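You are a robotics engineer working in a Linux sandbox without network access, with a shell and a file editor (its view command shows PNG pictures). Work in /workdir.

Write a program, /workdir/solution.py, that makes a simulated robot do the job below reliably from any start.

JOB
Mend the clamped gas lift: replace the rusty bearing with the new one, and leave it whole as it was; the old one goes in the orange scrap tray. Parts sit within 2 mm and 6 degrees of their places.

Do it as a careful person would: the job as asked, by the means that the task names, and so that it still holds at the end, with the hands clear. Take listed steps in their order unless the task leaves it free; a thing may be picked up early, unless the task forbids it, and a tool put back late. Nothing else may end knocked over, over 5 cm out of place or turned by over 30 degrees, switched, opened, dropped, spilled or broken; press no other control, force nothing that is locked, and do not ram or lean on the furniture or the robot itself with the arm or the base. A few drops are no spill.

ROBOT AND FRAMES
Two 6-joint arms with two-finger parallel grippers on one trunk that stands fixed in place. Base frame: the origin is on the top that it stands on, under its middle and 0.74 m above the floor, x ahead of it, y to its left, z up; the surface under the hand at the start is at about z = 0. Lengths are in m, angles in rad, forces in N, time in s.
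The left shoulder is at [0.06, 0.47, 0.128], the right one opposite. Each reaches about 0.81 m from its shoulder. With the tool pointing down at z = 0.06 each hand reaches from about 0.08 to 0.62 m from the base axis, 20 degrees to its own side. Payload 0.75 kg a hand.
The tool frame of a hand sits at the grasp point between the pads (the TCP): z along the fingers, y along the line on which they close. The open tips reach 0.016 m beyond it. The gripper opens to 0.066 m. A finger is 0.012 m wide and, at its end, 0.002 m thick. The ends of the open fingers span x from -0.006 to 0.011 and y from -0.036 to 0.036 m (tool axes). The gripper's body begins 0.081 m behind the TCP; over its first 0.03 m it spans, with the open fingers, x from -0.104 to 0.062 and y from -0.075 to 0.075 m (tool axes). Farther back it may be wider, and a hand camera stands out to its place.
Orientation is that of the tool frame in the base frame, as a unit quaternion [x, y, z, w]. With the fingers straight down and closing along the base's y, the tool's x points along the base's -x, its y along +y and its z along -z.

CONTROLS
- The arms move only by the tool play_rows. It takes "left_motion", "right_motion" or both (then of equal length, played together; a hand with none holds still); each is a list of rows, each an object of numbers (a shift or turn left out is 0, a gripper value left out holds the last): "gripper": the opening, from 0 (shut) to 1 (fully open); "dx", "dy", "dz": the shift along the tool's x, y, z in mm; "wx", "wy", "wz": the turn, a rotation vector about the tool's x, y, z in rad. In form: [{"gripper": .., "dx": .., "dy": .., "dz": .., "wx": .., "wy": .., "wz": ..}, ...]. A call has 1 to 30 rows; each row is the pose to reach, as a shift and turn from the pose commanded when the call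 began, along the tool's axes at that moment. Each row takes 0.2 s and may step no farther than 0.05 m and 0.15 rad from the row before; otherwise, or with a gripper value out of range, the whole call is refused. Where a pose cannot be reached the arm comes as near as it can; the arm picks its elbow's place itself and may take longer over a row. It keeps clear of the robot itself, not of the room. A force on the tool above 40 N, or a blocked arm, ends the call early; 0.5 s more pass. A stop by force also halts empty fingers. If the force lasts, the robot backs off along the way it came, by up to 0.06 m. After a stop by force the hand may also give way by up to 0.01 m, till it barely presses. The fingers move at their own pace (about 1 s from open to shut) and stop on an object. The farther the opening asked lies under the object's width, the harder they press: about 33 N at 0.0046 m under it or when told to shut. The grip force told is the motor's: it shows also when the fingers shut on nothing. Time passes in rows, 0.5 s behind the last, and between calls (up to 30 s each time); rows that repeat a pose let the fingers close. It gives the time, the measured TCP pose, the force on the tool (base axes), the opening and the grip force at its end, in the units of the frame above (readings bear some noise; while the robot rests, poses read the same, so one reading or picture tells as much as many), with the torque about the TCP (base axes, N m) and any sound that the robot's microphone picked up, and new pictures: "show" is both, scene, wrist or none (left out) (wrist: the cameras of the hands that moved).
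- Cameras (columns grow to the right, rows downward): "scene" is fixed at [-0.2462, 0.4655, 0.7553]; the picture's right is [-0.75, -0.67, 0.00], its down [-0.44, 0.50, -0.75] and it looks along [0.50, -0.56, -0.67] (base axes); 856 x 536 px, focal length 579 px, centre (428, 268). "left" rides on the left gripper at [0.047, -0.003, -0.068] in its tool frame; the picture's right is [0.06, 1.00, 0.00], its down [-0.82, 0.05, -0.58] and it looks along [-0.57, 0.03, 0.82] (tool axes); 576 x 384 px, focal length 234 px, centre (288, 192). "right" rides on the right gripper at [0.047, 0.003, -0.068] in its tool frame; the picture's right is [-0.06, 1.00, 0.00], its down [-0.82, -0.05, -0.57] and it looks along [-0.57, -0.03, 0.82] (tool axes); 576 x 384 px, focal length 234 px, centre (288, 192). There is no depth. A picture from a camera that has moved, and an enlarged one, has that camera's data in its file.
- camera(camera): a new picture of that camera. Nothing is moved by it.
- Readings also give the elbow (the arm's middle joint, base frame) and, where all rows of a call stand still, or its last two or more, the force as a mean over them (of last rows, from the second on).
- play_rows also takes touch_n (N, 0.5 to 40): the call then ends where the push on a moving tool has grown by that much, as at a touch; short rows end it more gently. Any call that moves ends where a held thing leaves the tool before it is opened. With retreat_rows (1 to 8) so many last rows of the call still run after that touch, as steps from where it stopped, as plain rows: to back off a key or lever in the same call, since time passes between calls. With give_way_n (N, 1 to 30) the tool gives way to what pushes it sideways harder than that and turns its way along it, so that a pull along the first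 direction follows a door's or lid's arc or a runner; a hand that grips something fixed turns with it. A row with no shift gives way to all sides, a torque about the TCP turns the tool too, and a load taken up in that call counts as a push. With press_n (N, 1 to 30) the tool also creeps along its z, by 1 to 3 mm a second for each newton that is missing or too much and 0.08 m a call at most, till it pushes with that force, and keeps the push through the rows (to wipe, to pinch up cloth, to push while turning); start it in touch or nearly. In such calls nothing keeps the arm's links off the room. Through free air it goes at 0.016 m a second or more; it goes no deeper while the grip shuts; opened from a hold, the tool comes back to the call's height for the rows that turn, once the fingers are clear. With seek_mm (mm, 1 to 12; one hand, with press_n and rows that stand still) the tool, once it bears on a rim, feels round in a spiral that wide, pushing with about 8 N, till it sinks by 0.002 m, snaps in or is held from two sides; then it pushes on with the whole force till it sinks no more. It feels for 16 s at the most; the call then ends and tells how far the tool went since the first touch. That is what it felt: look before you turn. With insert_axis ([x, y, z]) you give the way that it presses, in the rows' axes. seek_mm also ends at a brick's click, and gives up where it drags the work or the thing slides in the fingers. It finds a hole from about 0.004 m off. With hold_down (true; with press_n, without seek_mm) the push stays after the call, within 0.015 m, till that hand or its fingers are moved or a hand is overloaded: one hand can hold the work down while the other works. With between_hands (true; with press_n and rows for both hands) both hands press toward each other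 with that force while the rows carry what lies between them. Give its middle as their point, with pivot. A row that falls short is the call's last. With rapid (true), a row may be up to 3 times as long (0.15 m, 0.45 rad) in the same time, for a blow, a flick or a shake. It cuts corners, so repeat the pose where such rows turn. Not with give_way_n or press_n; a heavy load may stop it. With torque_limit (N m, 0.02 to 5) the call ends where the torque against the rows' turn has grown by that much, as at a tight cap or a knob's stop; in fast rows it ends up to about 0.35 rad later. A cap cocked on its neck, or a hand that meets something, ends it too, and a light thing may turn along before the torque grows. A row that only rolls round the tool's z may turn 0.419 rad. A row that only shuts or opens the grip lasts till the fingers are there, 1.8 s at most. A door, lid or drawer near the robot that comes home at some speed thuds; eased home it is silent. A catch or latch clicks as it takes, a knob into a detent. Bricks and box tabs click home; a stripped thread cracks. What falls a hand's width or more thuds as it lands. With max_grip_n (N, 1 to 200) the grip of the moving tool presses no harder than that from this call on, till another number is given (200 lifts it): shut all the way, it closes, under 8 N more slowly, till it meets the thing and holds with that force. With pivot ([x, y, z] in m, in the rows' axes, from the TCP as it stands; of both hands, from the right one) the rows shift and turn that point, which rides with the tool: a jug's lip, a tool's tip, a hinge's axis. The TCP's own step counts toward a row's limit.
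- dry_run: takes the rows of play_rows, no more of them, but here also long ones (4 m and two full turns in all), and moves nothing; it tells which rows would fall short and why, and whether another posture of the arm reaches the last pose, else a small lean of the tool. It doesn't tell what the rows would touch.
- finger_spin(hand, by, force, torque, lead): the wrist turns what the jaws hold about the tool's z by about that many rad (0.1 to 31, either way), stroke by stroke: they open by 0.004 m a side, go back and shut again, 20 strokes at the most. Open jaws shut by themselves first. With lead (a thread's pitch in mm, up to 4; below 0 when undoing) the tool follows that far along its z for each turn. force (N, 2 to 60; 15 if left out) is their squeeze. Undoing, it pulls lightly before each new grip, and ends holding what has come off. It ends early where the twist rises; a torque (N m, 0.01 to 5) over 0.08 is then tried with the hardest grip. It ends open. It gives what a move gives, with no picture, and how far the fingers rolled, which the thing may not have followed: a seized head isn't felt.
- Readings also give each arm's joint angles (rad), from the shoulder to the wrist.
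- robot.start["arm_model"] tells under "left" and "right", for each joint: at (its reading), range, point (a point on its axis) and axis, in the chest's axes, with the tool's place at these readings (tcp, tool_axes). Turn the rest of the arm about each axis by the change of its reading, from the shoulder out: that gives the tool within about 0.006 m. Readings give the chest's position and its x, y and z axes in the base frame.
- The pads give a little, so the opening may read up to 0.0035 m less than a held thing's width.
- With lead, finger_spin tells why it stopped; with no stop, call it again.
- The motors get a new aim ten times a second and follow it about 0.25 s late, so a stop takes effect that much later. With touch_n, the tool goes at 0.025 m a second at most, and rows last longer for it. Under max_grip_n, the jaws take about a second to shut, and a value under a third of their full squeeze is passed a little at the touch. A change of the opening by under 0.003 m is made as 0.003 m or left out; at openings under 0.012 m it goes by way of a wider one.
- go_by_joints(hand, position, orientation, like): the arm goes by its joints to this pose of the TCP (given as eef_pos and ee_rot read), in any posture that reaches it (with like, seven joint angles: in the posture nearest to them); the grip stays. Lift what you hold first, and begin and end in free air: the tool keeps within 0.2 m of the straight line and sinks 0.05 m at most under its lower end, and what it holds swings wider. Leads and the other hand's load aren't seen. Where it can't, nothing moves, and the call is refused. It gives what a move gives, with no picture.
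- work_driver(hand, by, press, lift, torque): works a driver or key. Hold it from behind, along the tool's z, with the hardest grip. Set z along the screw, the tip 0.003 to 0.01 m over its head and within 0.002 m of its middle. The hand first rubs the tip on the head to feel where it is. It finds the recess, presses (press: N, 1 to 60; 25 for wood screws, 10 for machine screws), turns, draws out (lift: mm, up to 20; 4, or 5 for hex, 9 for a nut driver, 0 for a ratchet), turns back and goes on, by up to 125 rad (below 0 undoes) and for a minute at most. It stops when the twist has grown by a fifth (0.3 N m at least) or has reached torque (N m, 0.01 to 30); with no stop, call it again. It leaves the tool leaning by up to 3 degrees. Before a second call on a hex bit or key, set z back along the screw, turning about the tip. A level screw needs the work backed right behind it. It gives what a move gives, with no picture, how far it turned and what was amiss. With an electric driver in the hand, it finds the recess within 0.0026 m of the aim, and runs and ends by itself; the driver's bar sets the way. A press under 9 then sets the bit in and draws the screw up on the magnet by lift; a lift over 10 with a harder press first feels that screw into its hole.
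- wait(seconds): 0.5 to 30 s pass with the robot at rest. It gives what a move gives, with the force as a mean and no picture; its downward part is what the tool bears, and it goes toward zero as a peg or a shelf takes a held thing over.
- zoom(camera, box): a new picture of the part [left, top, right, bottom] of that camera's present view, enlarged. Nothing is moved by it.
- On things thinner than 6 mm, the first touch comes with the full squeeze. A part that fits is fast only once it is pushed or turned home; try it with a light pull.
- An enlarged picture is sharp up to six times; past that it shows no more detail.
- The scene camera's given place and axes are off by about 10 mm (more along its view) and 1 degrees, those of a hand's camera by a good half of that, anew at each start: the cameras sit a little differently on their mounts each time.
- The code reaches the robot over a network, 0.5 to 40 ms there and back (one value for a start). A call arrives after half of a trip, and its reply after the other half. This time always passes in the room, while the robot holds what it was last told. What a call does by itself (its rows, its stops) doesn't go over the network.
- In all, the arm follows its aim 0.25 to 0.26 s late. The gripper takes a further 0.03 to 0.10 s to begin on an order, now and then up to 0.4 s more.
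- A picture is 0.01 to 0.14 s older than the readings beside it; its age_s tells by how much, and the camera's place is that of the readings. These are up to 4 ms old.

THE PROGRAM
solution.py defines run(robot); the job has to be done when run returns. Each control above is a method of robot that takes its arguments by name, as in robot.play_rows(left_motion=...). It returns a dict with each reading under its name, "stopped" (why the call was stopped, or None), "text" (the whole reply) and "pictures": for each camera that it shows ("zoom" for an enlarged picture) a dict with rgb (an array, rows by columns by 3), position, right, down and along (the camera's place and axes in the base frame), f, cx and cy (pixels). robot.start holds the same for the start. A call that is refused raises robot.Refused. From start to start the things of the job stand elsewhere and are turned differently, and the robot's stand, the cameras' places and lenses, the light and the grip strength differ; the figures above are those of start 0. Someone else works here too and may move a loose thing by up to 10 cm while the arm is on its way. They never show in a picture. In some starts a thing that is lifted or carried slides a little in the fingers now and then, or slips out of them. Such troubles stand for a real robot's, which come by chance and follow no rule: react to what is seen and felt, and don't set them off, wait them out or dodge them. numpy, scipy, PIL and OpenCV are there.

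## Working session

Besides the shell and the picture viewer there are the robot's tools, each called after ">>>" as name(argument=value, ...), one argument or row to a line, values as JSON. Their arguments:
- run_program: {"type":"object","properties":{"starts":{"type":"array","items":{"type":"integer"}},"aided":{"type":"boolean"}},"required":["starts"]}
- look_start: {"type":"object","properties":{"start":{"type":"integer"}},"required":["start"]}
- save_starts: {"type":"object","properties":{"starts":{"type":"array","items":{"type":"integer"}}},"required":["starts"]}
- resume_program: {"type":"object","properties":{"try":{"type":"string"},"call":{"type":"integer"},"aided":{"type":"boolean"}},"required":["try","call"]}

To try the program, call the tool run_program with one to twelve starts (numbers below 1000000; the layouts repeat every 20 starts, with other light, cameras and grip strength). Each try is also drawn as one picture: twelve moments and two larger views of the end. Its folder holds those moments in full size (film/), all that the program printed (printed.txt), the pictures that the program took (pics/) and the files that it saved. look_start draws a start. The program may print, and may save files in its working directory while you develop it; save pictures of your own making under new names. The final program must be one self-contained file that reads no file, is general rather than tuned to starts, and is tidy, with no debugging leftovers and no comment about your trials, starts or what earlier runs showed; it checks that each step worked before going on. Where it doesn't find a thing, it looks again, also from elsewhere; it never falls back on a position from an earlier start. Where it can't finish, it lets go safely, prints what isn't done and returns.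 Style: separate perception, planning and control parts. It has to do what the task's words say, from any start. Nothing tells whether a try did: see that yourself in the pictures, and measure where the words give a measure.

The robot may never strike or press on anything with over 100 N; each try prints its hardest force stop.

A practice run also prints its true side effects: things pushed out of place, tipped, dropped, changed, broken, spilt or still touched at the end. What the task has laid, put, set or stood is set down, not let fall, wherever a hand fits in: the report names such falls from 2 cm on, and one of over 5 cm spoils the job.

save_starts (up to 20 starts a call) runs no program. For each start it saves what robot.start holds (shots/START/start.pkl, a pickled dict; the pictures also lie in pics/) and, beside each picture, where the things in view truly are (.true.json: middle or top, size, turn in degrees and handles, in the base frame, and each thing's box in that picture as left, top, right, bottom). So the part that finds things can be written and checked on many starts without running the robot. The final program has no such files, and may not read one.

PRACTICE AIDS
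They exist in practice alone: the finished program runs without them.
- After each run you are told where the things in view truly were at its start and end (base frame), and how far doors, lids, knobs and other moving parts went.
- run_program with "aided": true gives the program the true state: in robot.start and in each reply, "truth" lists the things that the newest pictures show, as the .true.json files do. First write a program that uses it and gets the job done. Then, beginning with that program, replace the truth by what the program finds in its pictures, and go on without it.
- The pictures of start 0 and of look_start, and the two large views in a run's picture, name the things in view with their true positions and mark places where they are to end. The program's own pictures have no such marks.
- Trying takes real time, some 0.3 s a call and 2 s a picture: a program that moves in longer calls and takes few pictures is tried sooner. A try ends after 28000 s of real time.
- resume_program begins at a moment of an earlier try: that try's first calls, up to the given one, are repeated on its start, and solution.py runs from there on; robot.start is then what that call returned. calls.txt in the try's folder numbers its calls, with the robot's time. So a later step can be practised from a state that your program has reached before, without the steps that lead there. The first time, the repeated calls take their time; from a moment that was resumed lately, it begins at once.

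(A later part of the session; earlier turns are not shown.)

```bash
cd /workdir; cat runs/007*/printed.txt
```

```text
k 0.8 0.5
 -0.5  -0.9   2.6 | -0.3  -0.3   0.9 | -0.4  -0.3   1.0 | -0.6  -0.2  -0.6 | -0.6   0.3   1.5 |  0.3   0.2  -0.1 |  down  -0.2  -0.2   0.5 rot  -0.1  -0.0  -0.1 b  -1.1  -0.6   2.5
  0.5  -0.8   0.1 |  0.6  -0.3   0.0 |  0.5  -0.3   0.1 |  0.5  -0.2   0.1 |  0.3  -0.1  -0.1 |  down   0.7   1.0  -0.8 rot  -0.3   0.1   0.2 b   0.0  -1.4   2.6
 -1.4   0.1   0.7 | -0.9  -0.0   0.8 | -0.3   0.3  -0.7 |  0.0   0.9   3.2 |  0.7  -0.2  -3.2 |  0.8   0.9   0.8 |  down  -0.4  -0.7  -2.0 rot  -0.0   0.0  -0.1 b  -0.5  -0.5   3.4
 -0.7  -0.7   0.0 | -0.4  -0.2  -0.5 | -0.2   1.6   0.1 | -0.0   0.7  -1.5 | -0.0   0.5  -0.5 | -0.1  -0.3  -1.3 |  down  -0.1  -1.0   0.0 rot  -0.0   0.0  -0.1 b  -1.3   0.2   1.7
 -0.1  -1.7   2.5 |  0.4  -1.0   0.9 |  0.8  -0.1  -0.3 |  0.6   0.1  -0.9 |  0.6   0.2  -0.0 |  0.4   0.5  -0.2 |  down  -0.6  -0.7  -0.5 rot  -0.1   0.0   0.2 b   0.1  -0.7   2.6
k 1.0 0.3
 -0.7   1.2  -0.7 | -0.8   0.3  -1.7 |  0.1  -0.3  -0.1 | -0.1  -0.6  -0.0 |  0.6  -0.1  -0.4 |  0.9   1.2  -0.3 |  down   0.1  -1.2  -1.1 rot   0.3   0.1   0.2 b   0.1  -0.2   1.6
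  0.5  -0.5   0.5 | -0.1  -0.7   0.2 | -0.4  -0.1   0.2 | -0.4  -0.0   0.7 |  0.5   0.4  -1.3 |  0.1   0.9   0.5 |  down  -0.7  -0.4  -0.8 rot  -0.0   0.0  -0.0 b   0.2  -0.2   1.8
 -0.5   0.5  -0.2 | -0.9   0.4  -0.4 | -1.0   0.2  -0.1 | -0.7  -0.1  -0.5 | -0.5   0.1   0.6 | -0.2   0.1  -2.0 |  down   0.2   0.0  -1.5 rot   0.3  -0.1  -0.0 b  -1.0   0.2   0.9
  0.9  -0.5  -0.0 |  0.5  -0.3  -0.1 |  0.0  -0.1  -0.1 |  down  -1.1   0.2  -0.0 rot  -0.1  -0.1  -0.0 b  -0.5  -0.0   0.8
 -0.5  -0.1   1.1 | -0.2   1.0  -1.0 | -0.2   0.4  -2.0 | -0.1   0.4  -2.1 | -0.2   0.3  -0.5 | -0.2   0.2  -0.8 |  down  -0.3  -1.1   0.9 rot  -0.0   0.0  -0.0 b  -1.0   0.6  -0.8
k 0.6 0.7
 -1.4  -2.1   4.0 | -0.5  -0.1   1.2 | -0.2   0.3  -0.1 | -0.3  -0.5  -0.2 |  0.3   0.6   0.6 |  0.5   0.6   0.6 |  down   0.0  -0.6  -2.5 rot  -0.1  -0.1   0.1 b  -2.0  -0.2   3.3
  0.0  -0.6   0.5 |  0.1  -0.2   0.4 |  down  -0.3  -0.5   0.9 rot  -0.4   0.1  -0.1 b  -1.9  -0.7   3.9
  1.0  -0.2   0.9 |  1.2   1.1  -3.1 |  0.3  -0.5  -1.8 |  0.1  -0.7  -1.9 |  0.3  -0.6   1.1 |  0.5  -0.2   1.0 |  down  -0.4  -0.4   3.3 rot  -0.2   0.3   0.2 b   0.4  -1.4   1.4
 -0.5  -0.6   3.3 | -0.7   0.3   2.9 | -0.2   1.4   1.1 | -0.2   0.8  -1.5 |  0.7   0.2  -2.2 |  0.6  -0.1  -3.8 |  down  -0.3  -2.2   1.9 rot  -0.0   0.1   0.3 b   0.3   0.2   1.5
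 -1.6  -1.6   3.5 | -0.7  -0.2   2.0 | -0.7  -0.6  -2.3 | -0.8   0.0   0.3 |  0.2   0.0   0.6 |  down  -0.3   0.1  -0.1 rot  -0.2   0.2  -0.0 b  -2.2  -1.4   4.3
k 0.8 0.5
  2.4   0.6  -5.2 | -0.1  -0.2  -2.9 |  0.5   0.1  -1.0 |  0.1   0.0  -0.9 | -0.1   1.1   0.4 | -0.5   0.8   0.5 |  down   1.0  -0.9  -0.2 rot   0.2   0.1  -0.1 b  -0.9  -0.1  -0.4
 -0.3   0.3   0.6 |  0.6  -0.7   0.1 |  0.9   0.1   0.5 |  0.4  -0.5  -0.3 | -1.4   0.2  -0.5 | -0.3   0.8   1.1 |  down  -0.1  -1.8  -2.5 rot   0.4  -0.1  -0.0 b  -0.9   0.0   0.3
 -0.3  -1.1  -1.9 |  0.6   1.2   0.3 | -0.2  -0.2  -0.7 |  down   0.2   0.6   0.1 rot  -0.1   0.1  -0.3 b  -0.8   0.0  -0.7
  1.1  -1.5  -0.3 |  1.2   0.9   1.5 | -0.0   0.0  -0.4 |  down   0.2   0.2   0.1 rot  -0.1  -0.0   0.0 b   0.4  -0.3  -0.3
 -1.1  -0.5  -0.8 | -0.8  -0.3  -0.3 | -0.9   0.1   0.3 | -0.7   0.3   0.5 |  0.7   0.3   1.1 |  0.1   0.2   0.1 |  down  -0.6  -0.4  -1.2 rot   0.2  -0.1  -0.2 b  -0.9  -0.3   0.2
k 1.0 0.3
  0.3   0.5  -0.2 | -0.8  -1.0  -1.1 | -0.1  -0.3  -0.5 |  0.8   1.2   1.1 |  0.3   0.2   0.2 | -0.6  -0.9  -1.0 |  down   0.1  -0.1   0.2 rot   0.1   0.0  -0.1 b  -0.9  -0.4  -0.3
  1.1   0.2   0.2 |  0.3   0.1  -0.2 |  down   0.8  -0.7  -0.1 rot   0.1   0.1   0.2 b  -0.5  -0.3  -0.4
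  0.4  -0.1  -0.3 |  0.2   0.1  -0.3 |  down   0.6   1.0   0.5 rot  -0.3   0.1   0.2 b  -0.4  -0.3  -0.5
 -0.3   0.1  -0.3 | -0.6   0.5  -0.1 |  0.5  -0.5  -0.4 |  0.4  -0.4  -0.2 |  0.3   0.6   0.4 | -0.5  -0.1  -0.6 |  down   0.5   0.8   0.8 rot   0.0  -0.0   0.3 b  -0.4  -0.3  -0.8
 -0.4   0.4   0.4 |  0.2  -0.2  -0.0 |  0.3  -0.4  -0.1 |  0.4  -0.4  -0.0 |  0.1  -0.3  -0.1 | -0.6   1.0   0.4 |  down  -0.1  -0.2  -0.1 rot   0.2  -0.0   0.3 b  -0.4  -0.3  -0.6
k 0.6 0.7
 -0.2  -0.2  -0.9 |  0.2   0.5   0.4 |  0.1   0.5   0.3 | -0.3  -0.3  -0.2 | -0.2  -0.4  -0.2 | -0.2  -0.2  -0.1 |  down  -0.3   0.4  -0.6 rot  -0.1  -0.0   0.0 b  -0.8  -0.3  -1.0
 -0.3  -0.1  -0.2 | -0.1   0.5   0.6 |  0.5  -0.1   0.0 | -0.0  -0.2  -0.3 |  down  -0.6   0.2  -0.8 rot   0.1  -0.1   0.2 b  -0.7  -0.4  -0.9
 -1.9  -0.7  -1.2 | -0.3  -0.0   0.2 | -0.2   0.1   0.3 |  down   0.4   1.2   0.4 rot   0.1  -0.1  -0.4 b  -2.5  -0.8  -1.4
  0.7   0.1  -0.5 |  0.8  -0.1  -0.6 |  0.3  -0.0   0.8 |  0.3   0.3   0.6 |  0.2   0.3   0.6 |  0.0   0.3   0.5 |  down  -0.7  -1.2  -1.8 rot   0.4  -0.1   0.2 b  -0.8  -0.4  -0.6
 -0.5  -0.8  -1.1 |  0.1  -0.3  -0.4 |  down   0.2   0.3  -0.3 rot   0.3  -0.0  -0.1 b  -1.0  -1.1  -1.7
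k 0.8 0.5
 -0.2  -2.3   2.8 |  0.1  -0.2   2.0 |  0.4   0.2  -0.2 | -0.0   0.5  -0.4 | -0.1   0.4  -0.5 | -0.5   0.0  -2.2 |  down  -0.6   0.6  -0.5 rot  -0.0   0.1   0.1 b  -0.2  -0.7   0.6
  0.7   1.8   1.1 |  0.1   1.4  -0.2 | -0.4   0.6  -1.7 | -0.2   0.0  -1.0 |  0.4  -0.4  -0.8 |  0.4  -0.5  -0.9 |  down  -0.2  -0.7   0.6 rot   0.2  -0.1  -0.1 b   0.2   0.8  -1.1
 -0.5  -1.6   0.7 | -0.5  -0.8   1.4 | -0.2  -0.3   1.5 | -0.6  -0.5  -1.3 | -0.6  -0.3   1.1 | -0.3  -0.0   0.7 |  down   1.7   0.1   1.3 rot  -0.1   0.4  -0.2 b  -1.1  -1.0   0.9
  1.7   1.1  -0.6 |  1.7   1.0  -0.7 |  1.5   0.7  -0.6 |  0.6   0.7  -0.5 | -0.2  -0.0   0.5 |  down  -0.9  -0.8  -3.0 rot   0.2  -0.2   0.1 b   1.4   0.6   0.1
  0.0  -1.2   2.5 | -0.8  -0.7   1.0 |  0.0   0.4   1.5 | -1.0   0.7  -1.9 | -1.2   0.4  -2.2 | -0.6  -0.5   0.1 |  down  -0.8  -0.7  -1.0 rot   0.0  -0.1  -0.1 b  -0.3   0.3   0.5
k 1.0 0.3
 -1.4  -0.6  -0.4 | -0.2  -0.9   0.1 | -0.1  -0.9   0.1 |  0.1  -0.5   2.4 | -0.5   0.2   1.5 |  0.2   0.1   0.7 |  down   0.9  -0.3   0.9 rot   0.0   0.2  -0.0 b  -0.9  -0.5   1.8
  2.3   1.1   1.1 |  2.0   0.2  -1.3 |  1.0  -0.4  -1.3 | -0.3   0.2   0.2 | -0.4   0.2  -0.0 | -0.3   0.3   0.6 |  down   0.7  -0.1  -0.2 rot   0.0   0.2  -0.0 b   0.4  -0.0   1.5
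  1.0  -1.1   1.4 | -0.4  -1.6  -3.3 | -0.7  -0.3   0.3 | -0.6  -0.2   0.5 | -0.3   0.2   0.6 | -0.4  -0.1  -0.8 |  down  -0.9   0.6   1.1 rot  -0.1   0.0  -0.1 b  -0.0  -0.9   1.0
  0.2  -0.6   2.2 |  0.6  -0.2   0.2 |  0.6  -0.2   0.1 |  0.2   0.0  -0.0 |  down   0.0   0.7   0.2 rot  -0.2   0.1   0.0 b   0.5  -1.2   1.7
 -0.4  -0.3   1.1 | -0.0  -0.5  -0.6 | -0.0  -0.4  -0.4 |  0.1  -0.2  -0.4 |  down   0.7  -0.6   0.4 rot   0.1   0.2   0.1 b   0.4  -1.6   1.6
k 0.6 0.7
 -1.1  -0.3   1.0 | -0.6   0.2   1.1 |  0.0  -0.3   0.3 |  down   0.8   0.3  -0.9 rot  -0.4   0.3   0.1 b  -0.7  -1.9   3.2
  0.8   1.6   0.3 |  1.0   1.5  -0.7 |  0.3   0.6  -2.9 | -0.7   0.1  -0.1 |  0.1  -0.4  -0.1 |  0.1  -0.5  -0.2 |  down  -0.5  -0.6  -2.3 rot  -0.1  -0.0  -0.1 b   0.6   0.2   0.5
 -1.4  -0.3  -2.6 |  0.1  -1.0  -1.9 | -0.1  -1.0   2.5 |  0.3  -0.5   2.6 |  0.5   0.0   0.9 |  0.5   0.1   0.8 |  down   0.5   0.0  -2.6 rot  -0.1   0.1   0.0 b   0.4  -1.6   2.3
 -0.2  -0.7   1.1 |  0.6   0.2  -0.6 |  0.4   0.3  -0.8 |  0.1  -0.1  -0.7 |  down  -0.2  -0.1  -2.6 rot   0.1   0.1  -0.1 b   1.1  -1.7   1.7
 -0.2   0.2  -0.5 |  down  -0.2   0.0  -1.8 rot  -0.1   0.2   0.1 b   1.0  -1.5   1.3
k 0.8 0.5
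 -1.4   1.3  -2.6 | -1.5   0.6  -1.1 | -1.2   0.3  -0.8 | -1.0   0.4  -0.7 |  0.6   0.5   1.1 | -0.2  -0.5  -0.0 |  down   1.9   1.6   1.6 rot   0.0   0.2  -0.3 b  -1.3  -0.1  -0.8
  1.4  -1.2  -0.3 | -0.1  -0.1  -0.4 |  down   0.1   1.1   1.0 rot  -0.1   0.1  -0.1 b  -0.6  -0.7  -1.2
 -1.5  -0.9  -0.8 |  0.5   0.0   1.0 |  1.1   1.0   1.2 |  0.9   1.0   1.1 |  0.7   0.9   0.9 | -0.9   0.0  -0.9 |  down  -0.9  -1.0  -1.8 rot   0.1  -0.1   0.1 b  -0.1   0.3   0.2
 -0.8  -1.0  -0.3 | -0.7  -1.2  -0.3 |  0.9  -0.4   1.2 |  0.2   0.0   0.2 |  down  -0.9  -0.3  -1.2 rot   0.1   0.0   0.3 b  -0.3  -1.0   0.6
 -1.3  -0.7  -2.3 |  0.1   0.8   0.1 | -0.2  -0.0  -0.3 |  down   0.2   0.9   0.7 rot  -0.1   0.2  -0.0 b  -1.0  -0.9  -0.6
k 1.0 0.3
 -0.0   3.0   0.8 | -1.8  -0.4  -0.8 | -0.9  -0.0  -0.1 | -0.2  -0.0   0.6 |  down   0.7  -0.6  -0.9 rot   0.1  -0.1   0.1 b  -1.9  -0.2  -0.5
  1.8  -0.4  -0.3 |  1.2  -1.4  -0.7 |  0.2   0.3   1.4 |  0.3  -0.3   0.8 |  0.1   1.2   0.3 | -0.7  -0.1  -0.2 |  down   1.2  -0.6   0.6 rot   0.1  -0.2   0.3 b  -1.0  -0.4  -0.2
  1.0  -0.5  -0.2 |  0.7  -0.8  -0.2 |  0.6  -0.7  -0.1 | -0.0  -0.0  -0.1 |  down   0.2   1.0   0.1 rot   0.2   0.1  -0.3 b  -0.3  -1.0  -0.3
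 -0.4   0.5   0.9 | -0.2   0.6   0.6 |  0.2   0.1  -1.0 |  0.9   2.3   1.3 | -0.2   0.4  -0.5 |  0.2   0.4  -0.1 |  down   0.1  -0.1   1.1 rot  -0.2  -0.1  -0.0 b  -0.2   0.2   0.1
 -0.6  -0.5   1.6 |  0.3  -0.0   1.7 | -0.6  -0.6  -1.0 | -0.1  -0.1   0.1 |  down   0.1   0.7  -0.2 rot  -0.1  -0.1  -0.3 b  -0.5  -0.2   0.8
k 0.6 0.7
  0.5  -0.6  -1.2 | -0.3   0.0  -0.4 |  down  -1.0  -0.3  -1.8 rot   0.0  -0.1  -0.0 b  -0.3  -0.6  -0.3
 -0.3  -1.9  -2.7 |  0.1   1.4   1.7 | -0.1   1.5   1.5 | -1.1  -0.2  -0.8 | -0.0  -0.9   0.3 |  1.0   0.2   1.0 |  down   0.1  -1.2  -2.9 rot   0.2  -0.1   0.3 b  -0.7  -0.7   0.5
 -0.1   1.0  -1.9 | -0.2   0.5  -0.6 | -0.0  -0.0   1.2 | -0.4  -0.8   0.4 |  0.1  -0.4   0.1 |  0.2  -0.2  -0.1 |  down   0.4  -0.3  -0.7 rot   0.2   0.1  -0.0 b  -1.1  -0.8  -0.2
 -0.5  -0.9  -1.5 |  0.4   0.2   0.8 |  1.7   0.3   0.9 |  0.1   0.6   0.4 |  0.1   0.7   0.2 | -1.7   0.1  -0.6 |  down  -0.4   0.6  -1.2 rot   0.0  -0.1  -0.1 b  -0.9  -0.3  -0.2
  1.2   1.2  -2.0 |  0.9  -0.5  -0.3 |  0.3  -0.6   0.4 | -0.3  -0.7  -0.0 | -1.0   0.1   0.4 | -0.5   0.2   0.7 |  down  -0.7   0.7   0.5 rot  -0.0  -0.0  -0.1 b  -0.4  -0.3  -0.9
```

```bash
cd /workdir; ls; ls dev runs; cat dev/lib0.py; cat dev/ctl0.py
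```

```text
dev
mont.py
pics
runs
shots
solution.py
start0
dev:
a1.py
a2.py
a3.py
a4.py
a5.py
chain.py
ctl0.py
e1.py
e2.py
e3.py
e4.py
e5.py
kin.py
lib0.py
v0.py

runs:
002_start7
003_start2
004_start3
004_start4
005_start2
006_start2
006_start3
006_start4
007_start0
007_start4
import numpy as np, pickle, json
from scipy.spatial.transform import Rotation as Rot
from PIL import Image
np.set_printoptions(precision=4,suppress=True,linewidth=200)
def tool(az,pitch,top=True):
    z=np.array([np.sin(pitch)*np.cos(az),np.sin(pitch)*np.sin(az),-np.cos(pitch)])
    x=np.array([np.cos(pitch)*np.cos(az),np.cos(pitch)*np.sin(az),np.sin(pitch)])*(1 if top else -1)
    return np.c_[x,np.cross(z,x),z]
def proj(c,p):
    d=np.array(p)-c['position']; z=d@c['along']
    return np.array([c['cx']+c['f']*(d@c['right'])/z, c['cy']+c['f']*(d@c['down'])/z])
LOG=[]
class Arm:
    def __init__(s,robot,h):
        s.robot=robot; s.h=h; s.take(robot.start); s.cp=s.p.copy(); s.cR=s.R.copy()
    def take(s,r):
        s.r=r; s.p=np.array(r[s.h+'_eef_pos']); s.R=Rot.from_quat(r[s.h+'_ee_rot']).as_matrix(); s.q=np.array(r[s.h+'_joint angles']); s.F=np.array(r[s.h+'_ft_force']); s.w=r[s.h+'_grip_width']
    def joints(s,p,R,like=None):
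        kw={} if like is None else dict(like=list(map(float,like)))
        r=s.robot.go_by_joints(hand=s.h,position=list(map(float,p)),orientation=list(map(float,Rot.from_matrix(R).as_quat())),**kw)
        s.take(r); s.cp=np.array(p,float); s.cR=R.copy(); return r
    def cmd(s,p,R=None,step=0.02,grip=None,n=None,extra=0,**kw):
        R=s.cR if R is None else R
        d=s.cR.T@(np.array(p)-s.cp); w=Rot.from_matrix(s.cR.T@R).as_rotvec()
        if n is None: n=max(1,int(np.ceil(max(np.linalg.norm(d)/step,np.linalg.norm(w)/0.12))))
        rows=[]
        for i in list(range(1,n+1))+[n]*extra:
            a=i/n; row=dict(zip(('dx','dy','dz','wx','wy','wz'),map(float,np.r_[d*1000*a,w*a])))
            if grip is not None: row['gripper']=grip
            rows.append(row)
        r=s.robot.play_rows(**{s.h+'_motion':rows},**kw)
        s.take(r); s.cp=np.array(p,float); s.cR=R.copy()
        return r
    def show(s,tag=''):
        print(tag,s.h,'t',s.r['t'],'p',s.p,'err mm',((s.p-s.cp)*1000).round(1),'rot',np.degrees(Rot.from_matrix(s.R@s.cR.T).as_rotvec()).round(2),'q',s.q,'F',s.F,'w',s.w,s.r['stopped'])
def shot(robot,name,cam,box=None):
    r=robot.camera(camera=cam) if box is None else robot.zoom(camera=cam,box=[float(b) for b in box])
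    p=r['pictures'][cam if box is None else 'zoom']
    Image.fromarray(p['rgb']).save(name+'.png')
    json.dump({k:np.array(v).tolist() for k,v in p.items() if k!='rgb'},open(name+'.json','w'))
    return p
def box(c,hw,asp=2/3): return [c[0]-hw,c[1]-hw*asp,c[0]+hw,c[1]+hw*asp]
def truth(r,name):
    for t in r.get('truth',[]):
        if t['name']==name and 'centre' in t: return np.array(t['centre'])
import cv2
def turn(v): return cv2.Rodrigues(np.asarray(v,float))[0]
def turn_of(R): return Rot.from_matrix(R).as_rotvec()
class Chain:
    def __init__(s,m,chest):
        k=[i for i in range(7) if np.linalg.norm(m['axis'][i])>.5]; s.k=k
        s.at=np.array(m['at'])[k]; s.rng=np.array(m['range'])[k]; s.pt=np.array(m['point'])[k]+chest
        s.ax=np.array(m['axis'])[k]; s.ax/=np.linalg.norm(s.ax,axis=1)[:,None]
        s.tcp=np.array(m['tcp'])+chest; s.R=Rot.from_matrix(np.array(m['tool_axes']).T).as_matrix()
    def fk(s,q):
        R=np.eye(3); t=np.zeros(3); P=[];A=[]
        for pt,ax,a in zip(s.pt,s.ax,q-s.at):
            P.append(R@pt+t); A.append(R@ax); r=turn(ax*a)
            t=t+R@(pt-r@pt); R=R@r
        p=R@s.tcp+t; P=np.array(P); A=np.array(A)
        return p,R@s.R,np.vstack([np.cross(A,p-P).T,A.T]),P
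    def ik(s,p,R,q0):
        q=np.array(q0,float); w=np.array([1,1,1,.2,.2,.2])
        for _ in range(60):
            p1,R1,J,_=s.fk(q); e=w*np.r_[p-p1,turn_of(R@R1.T)]
            if np.linalg.norm(e)<2e-6: break
            J=J*w[:,None]; d=np.linalg.solve(J.T@J+1e-5*np.eye(6),J.T@e)
            q=np.clip(q+d*min(1,0.3/np.abs(d).max()),s.rng[:,0],s.rng[:,1])
        return q,np.linalg.norm(e)
class Arm2:
    def __init__(s,robot,h):
        s.robot=robot; s.h=h; s.C=Chain(robot.start['arm_model'][h],np.array(robot.start['chest position'])); s.take(robot.start); s.cp=s.p.copy(); s.cR=s.R.copy(); s.b=np.zeros(3); s.k=.8
    def take(s,r):
        s.r=r; s.p=np.array(r[s.h+'_eef_pos']); s.R=Rot.from_quat(r[s.h+'_ee_rot']).as_matrix(); s.q=np.array(r[s.h+'_joint angles'])[s.C.k]; s.F=np.array(r[s.h+'_ft_force']); s.w=r[s.h+'_grip_width']
    def joints(s,p,R,like):
        r=s.robot.go_by_joints(hand=s.h,position=list(map(float,p)),orientation=list(map(float,Rot.from_matrix(R).as_quat())),like=list(map(float,np.insert(like,2,0))))
        s.take(r); s.cp=np.array(p,float); s.cR=R.copy(); return r
    def play(s,q):
        P=s.C.fk(q)[3]; r=np.linalg.norm((P[4]-P[0])[:2])
        c2=0.0015-0.052*r*r/0.62-0.003
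        c=np.array([0,c2,-.008,.0023*np.sign(q[3]),-.0015,0]); d=np.array([.0022,.0035+.52*abs(c2),.0088,.0035,.0045,.002])
        return c,d
    def move(s,p,R,step=.02,hold=1,relax=True):
        n=max(1,int(np.ceil(max(np.linalg.norm(p-s.p)/step,np.linalg.norm(turn_of(R@s.R.T))/.11))))
        q,_=s.C.ik(s.p,s.R,s.q); w=turn_of(R@s.R.T); poses=[]; sg=np.zeros(6)
        for i in range(1,n+1):
            pi=s.p+(p-s.p)*i/n; Ri=turn(w*i/n)@s.R
            if np.linalg.norm(w)<.012 and n==1 and np.linalg.norm(p-s.p)<.003: Rs=s.R
            else: Rs=Ri
            q1,_=s.C.ik(pi,Rs,q); dq=q1-q; q=q1
            sg=np.clip(dq*n/.0012,-1,1); c,d=s.play(q); J=s.C.fk(q)[2]
            e=J@(c+s.k*d*sg); poses.append((pi+e[:3]+s.b,turn(e[3:])@Ri))
        poses+=poses[-1:]*hold
        if relax: e=J@c; poses.append((p+e[:3]+s.b,turn(e[3:])@R))
        rows=[dict(zip(('dx','dy','dz','wx','wy','wz'),map(float,np.r_[1000*s.cR.T@(a-s.cp),turn_of(s.cR.T@b)]))) for a,b in poses]
        s.take(s.robot.play_rows(**{s.h+'_motion':rows})); s.cp,s.cR=poses[-1]
```

```bash
cd /workdir; cat dev/v0.py; cat dev/a5.py; cat dev/e5.py; cat mont.py; ls shots/0 shots/0/pics; cat shots/0/pics/*scene.true.json | head -120
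```

```text
import numpy as np, json, cv2
from PIL import Image
from scipy.spatial.transform import Rotation as Rot
from scipy.optimize import least_squares
from scipy import ndimage as ndi
np.set_printoptions(precision=4,suppress=True,linewidth=200)
def load(n):
    n=n[:-4] if n.endswith('.png') else n
    d={k:(np.array(v) if isinstance(v,list) else v) for k,v in json.load(open(n+'.json')).items()}
    d['rgb']=np.array(Image.open(n+'.png').convert('RGB')); return d
def camR(c): return Rot.from_matrix(np.c_[c['right'],c['down'],c['along']]).as_matrix()
def ray(c,uv):
    uv=np.asarray(uv,float); d=np.stack([(uv[...,0]-c['cx'])/c['f'],(uv[...,1]-c['cy'])/c['f'],np.ones(uv.shape[:-1])],-1)
    return d@camR(c).T
def proj(c,p):
    d=(np.asarray(p)-c['position'])@camR(c)
    return np.stack([c['cx']+c['f']*d[...,0]/d[...,2],c['cy']+c['f']*d[...,1]/d[...,2]],-1)
from v0 import *
import pickle,sys
def hits(img,uv,n,reach):
    s=np.arange(-reach,reach+.01,.25)
    X=uv[:,None,0]+n[:,None,0]*s-.5; Y=uv[:,None,1]+n[:,None,1]*s-.5
    v=cv2.remap(img,X.astype('f4'),Y.astype('f4'),cv2.INTER_LINEAR,borderMode=cv2.BORDER_REPLICATE)
    g=-ndi.gaussian_filter1d(v,3,axis=1,order=1,mode='nearest')
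    k=g[:,1:-1].argmax(1)+1; i=np.arange(len(k))
    a,b,c=g[i,k-1],g[i,k],g[i,k+1]
    return s[k]+.25*np.clip((a-c)/(2*(a-2*b+c)-1e-9),-1,1),b
def rect(c,hx,hy,z):
    P=[];N=[]
    for sx in(1,-1):
        for t in np.linspace(-.92,.92,30): P.append([sx*hx,t*hy,z]);N.append([sx,0,0])
        for t in np.linspace(-.88,.88,18): P.append([t*hx,sx*hy,z]);N.append([0,sx,0])
    return np.array(P)+c,np.array(N,float)
for st in (2,3,4):
  d=f'/workdir/runs/006_start{st}/'
  log,am,L=pickle.load(open(d+'log.pkl','rb'))
  out=[]
  for k in range(14):
    c=load(d+f'v{k:02d}'); im=c['rgb'].astype('f4')
    wood=im[...,0]-im[...,2]; gray=im.mean(2)
    dark=ndi.binary_dilation(ndi.binary_opening((gray<75)&(np.abs(wood)<14),iterations=3),iterations=4)
    R0=camR(c); p0=c['position']
    hsv=cv2.cvtColor(c['rgb'],cv2.COLOR_RGB2HSV)
    red=ndi.binary_opening(((hsv[...,0]<5)|(hsv[...,0]>172))&(hsv[...,1]>110)&(hsv[...,2]>120),iterations=3)
    def cam(x):
        R=Rot.from_rotvec(x[:3]).as_matrix()@R0
        return dict(c,position=p0+x[3:],right=R[:,0],down=R[:,1],along=R[:,2])
    x=np.zeros(6)
    Pb,Nb=rect(L+[-.02,-.21,0],.045,.085,.006); Pp,Np=rect(L,.04,.06,.008)
    sides=lambda P,N,h:P-np.outer(((p0-P)*N).sum(1)>0,[0,0,h])
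    Pb=sides(Pb,Nb,.006);Pp=sides(Pp,Np,.008)
    th=np.linspace(0,2*np.pi,40,endpoint=False); Nc=np.c_[np.cos(th),np.sin(th),0*th]
    Pc=sides(L+[0,0,.2135]+.009*Nc,Nc,.0145)
    capok=k in(0,1,2,12)
    redm=cv2.GaussianBlur(red.astype('f4'),(0,0),1)*100
    for it,reach in enumerate((25,20,12,8,4,3,2,2)):
        cc=cam(x); data=[]
        for P,N,img,thr,on in((Pb,Nb,wood,2,True),(Pp,Np,-gray,1.5,it>2),(Pc,Nc,redm,2,capok)):
            if not on: continue
            uv=proj(cc,P); T=proj(cc,P+1e-4*np.cross(N,[0,0,1]))-uv; n=np.c_[T[:,1],-T[:,0]]; n/=np.linalg.norm(n,axis=1)[:,None]
            n*=np.sign(((proj(cc,P+1e-4*N)-uv)*n).sum(1))[:,None]
            s,g=hits(img,uv,n,reach); q=uv+n*s[:,None]
            ok=(g>thr)&(q[:,0]>2)&(q[:,0]<574)&(q[:,1]>2)&(q[:,1]<382)
            if img is not redm: ok&=~dark[np.clip(q[:,1].astype(int),0,383),np.clip(q[:,0].astype(int),0,575)]
            data.append((P[ok],q[ok],n[ok]))
        P,q,n=[np.concatenate(a) for a in zip(*data)]
        r=least_squares(lambda x:np.r_[((proj(cam(x),P)-q)*n).sum(1),x[:3]*(30 if it<3 else 3),x[3:]*(300 if it<3 else 10)],x,loss='cauchy',f_scale=max(.3,reach/5)); x=r.x
    Rt=Rot.from_quat(log[k][3][-1][1]['right_ee_rot']).as_matrix(); tcp=np.array(log[k][3][-1][1]['right_eef_pos'])
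    dt=x[3:]+np.cross(x[:3],tcp-p0)
    print(st,k,len(P),'res %.2f'%np.median(np.abs(r.fun)),'rot',np.degrees(x[:3]).round(2),'tool',np.degrees(Rt.T@x[:3]).round(2),'dcam',(x[3:]*1000).round(1),'dtcp',(dt*1000).round(1))
    out.append((x,log[k][3][-1][1]['right_joint angles'],p0,R0,tcp,Rt))
  pickle.dump((out,am),open(f'/tmp/pe{st}.pkl','wb'))
def run(robot):
    L=truth(robot.start,'retaining cap')
    rng=np.random.default_rng(0); f=lambda v:' '.join('%5.1f'%x for x in v)
    A=Arm2(robot,'right')
    for site in (L+[0,0,.05],np.array([L[0]-.02,L[1]-.21,.07])):
      az=np.arctan2(site[1]+.47,site[0]-.06); R=tool(az+np.radians(20),np.radians(30))
      q,_=A.C.ik(site,R,[az,.2,1.2,.2,1.1,2.6]); A.joints(site+[0,0,.0],R,q)
      for k,gain in ((.8,.5),(1.,.3),(.6,.7)):
        A.k=k; print('k',k,gain)
        for i in range(5):
            T=site+rng.uniform(-.008,.008,3); out=''
            A.move(T+[0,0,.02],R)
            for it in range(6):
                A.move(T,R,step=.01); e=T-A.p; out+=f(e*1000)+' |'
                A.b+=gain*e
                if np.linalg.norm(e[:2])<.0003 and abs(e[2])<.0008: break
            p0=A.p.copy(); A.move(T-[0,0,.008],R,step=.003); print(out,' down',f((T-[0,0,.008]-A.p)*1000),'rot',f(np.degrees(turn_of(A.R@R.T))),'b',f(A.b*1000))
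      A.move(np.array([L[0]-.02,L[1]-.21,.27]),R,step=.03)
import sys
from PIL import Image, ImageDraw
def mont(files,out,cols=2,w=None):
    ims=[Image.open(f).convert('RGB') for f in files]
    if w: ims=[m.resize((w,int(m.height*w/m.width)),Image.LANCZOS) for m in ims]
    cw=max(m.width for m in ims); ch=max(m.height for m in ims)
    rows=(len(ims)+cols-1)//cols
    W=Image.new('RGB',(cw*cols,ch*rows))
    d=ImageDraw.Draw(W)
    for i,m in enumerate(ims):
        W.paste(m,((i%cols)*cw,(i//cols)*ch))
        d.text(((i%cols)*cw+3,(i//cols)*ch+3),'/'.join(files[i].split('/')[-1:]),fill=(255,255,0))
    W.save(out)
if __name__=='__main__':
    mont(sys.argv[4:],sys.argv[1],int(sys.argv[2]),int(sys.argv[3]) or None)
shots/0:
pics
start.pkl

shots/0/pics:
000_left.json
000_left.png
000_left.true.json
000_right.json
000_right.png
000_right.true.json
000_scene.json
000_scene.png
000_scene.true.json
{"time_s": 0.0, "things": [{"name": "new bearing", "centre": [0.23, -0.131, 0.01], "size": [0.026, 0.025, 0.007], "yaw": -106.0, "tilt": 0, "foot_top_z": [0.006, 0.013], "box": [443, 294, 457, 305]}, {"name": "outer tube", "centre": [0.25, 0.05, 0.133], "size": [0.05, 0.049, 0.121], "yaw": -90.0, "tilt": 0, "foot_top_z": [0.073, 0.194], "box": [348, 261, 385, 336]}, {"name": "brass washer", "centre": [0.25, 0.05, 0.196], "size": [0.024, 0.024, 0.004], "yaw": -90.0, "tilt": 0, "foot_top_z": [0.194, 0.198], "box": [355, 265, 372, 275]}, {"name": "retaining cap", "centre": [0.25, 0.05, 0.207], "size": [0.019, 0.018, 0.016], "yaw": -90.0, "tilt": 0, "foot_top_z": [0.199, 0.215], "box": [356, 256, 370, 272]}, {"name": "orange scrap tray", "top": [0.119, 0.151, 0.004], "size": [0.116, 0.086], "yaw": -100.0}, {"name": "leaflet", "centre": [0.475, -0.024, 0.133], "size": [0.42, 0.193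, 0.265], "yaw": -74.0, "tilt": 0, "foot_top_z": [0.0, 0.265], "box": [201, 101, 412, 366]}, {"name": "orange scrap tray", "centre": [0.119, 0.151, 0.014], "size": [0.13, 0.1, 0.028], "yaw": -100.0, "tilt": 0, "foot_top_z": [0.0, 0.028], "box": [332, 386, 437, 483]}]}
```

View /workdir/start0/pics/000_scene.png

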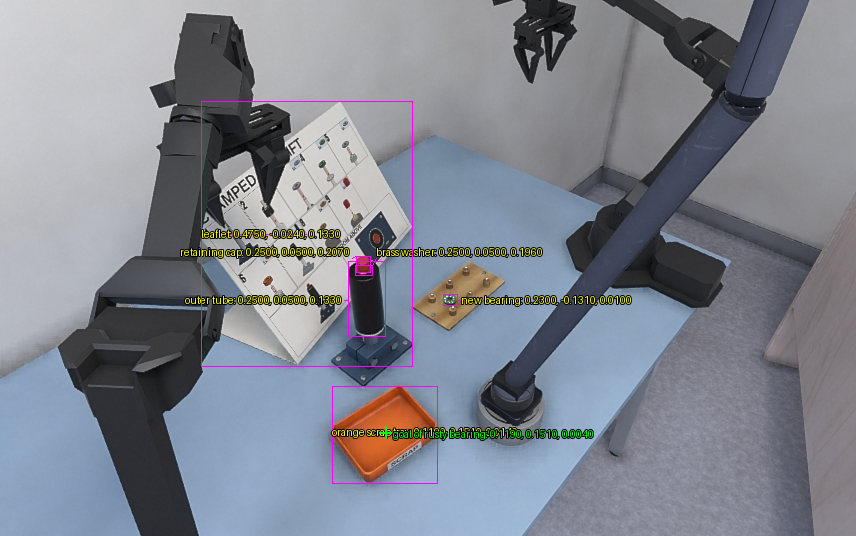

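```bash
cd /workdir; ls runs/002_start7 runs/003_start2 runs/004_start3 runs/006_start2 | head -150; cat dev/e3.py | head -50
```

```text
runs/002_start7:
calls.txt
film
film.png
pics
printed.txt
solution.py
z0.png
z1.png
z2.png
z3.png
z4.png
z5.png
z6.png
z7.png
z8.png
z9.png

runs/003_start2:
a0.json
a0.png
a1.json
a1.png
a2.json
a2.png
a3.json
a3.png
a4.json
a4.png
b00.json
b00.png
b01.json
b01.png
b02.json
b02.png
b03.json
b03.png
b04.json
b04.png
b05.json
b05.png
b06.json
b06.png
b07.json
b07.png
b08.json
b08.png
b09.json
b09.png
b10.json
b10.png
b11.json
b11.png
calls.txt
film
film.png
l0.json
l0.png
l1.json
l1.png
pics
printed.txt
s0.json
s0.png
s1.json
s1.png
s2.json
s2.png
solution.py

runs/004_start3:
a0.json
a0.png
calls.txt
f0.json
f0.png
f1.json
f1.png
f2.json
f2.png
f3.json
f3.png
film
film.png
l0.json
l0.png
l1.json
l1.png
p0.json
p0.png
p1.json
p1.png
p2.json
p2.png
p3.json
p3.png
pics
printed.txt
s0.json
s0.png
s1.json
s1.png
s2.json
s2.png
s3.json
s3.png
solution.py

runs/006_start2:
calls.txt
film
film.png
log.pkl
pics
printed.txt
solution.py
v00.json
v00.png
v01.json
v01.png
v02.json
v02.png
v03.json
v03.png
v04.json
v04.png
v05.json
v05.png
v06.json
v06.png
v07.json
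v07.png
v08.json
v08.png
v09.json
v09.png
v10.json
v10.png
v11.json
v11.png
v12.json
v12.png
v13.json
v13.png
def run(robot):
    A=Arm(robot,'right')
    L=truth(robot.start,'retaining cap')
    az=np.arctan2(L[1]+.47,L[0]-.06)
    R=tool(az+np.radians(20),np.radians(30))
    log=[]
    def rec(tag):
        A.show(tag); log.append((tag,A.cp.copy(),A.cR.copy(),{k:v for k,v in A.r.items() if k!='pictures'}))
    A.joints(L+[0,0,.09],R,like=[az,.2,0,1.2,.2,1.1,2.6]); rec('j')
    A.cmd(L+[0,0,.06]); rec('d')
    for i in range(3): A.take(robot.wait(seconds=3)); rec('wait')
    for i in range(12): A.cmd(A.cp); rec('zero')
    for i in range(3): A.cmd(A.cp,extra=10); rec('zero10')
    rng=np.random.default_rng(0)
    def dither(p,amps,d,w=np.zeros(3)):
        rows=[]
        for k,a in enumerate(amps):
            s=a*(-1)**k
            e=A.cR.T@(p+s*d-A.cp)
            rows.append(dict(zip(('dx','dy','dz','wx','wy','wz'),map(float,np.r_[e*1000,A.cR.T@w*s]))))
        A.take(robot.play_rows(right_motion=rows)); A.cp=p.copy()
    rad=np.array([np.cos(az),np.sin(az),0]); tan=np.array([-np.sin(az),np.cos(az),0])
    for i in range(10):
        dither(L+[0,0,.06]+rng.uniform(-.003,.003,3),[1.5,1.35,1.2,1.05,.9,.75,.6,.45,.3,0],0.005*rad+0.003*tan+np.array([0,0,.003])); rec('dith')
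    for d in (rad,tan,np.array([0,0,1.])):
        for sg in (1,-1,-1,1):
            for i in range(6):
                A.cmd(A.cp+sg*0.002*d); rec(f'sweep')
    pickle.dump((log,robot.start['arm_model']),open('log.pkl','wb'))
```

```bash
cd /workdir; python3 mont.py /tmp/m1.png 3 0 runs/004_start3/{f0,f1,f2,f3,p0,p1,p2,p3,a0}.png; python3 mont.py /tmp/m2.png 3 0 runs/002_start7/z{0,1,2,3,4,5,6,7,8}.png; python3 mont.py /tmp/m3.png 4 432 runs/003_start2/b*.png
```

```text
(no output)
```

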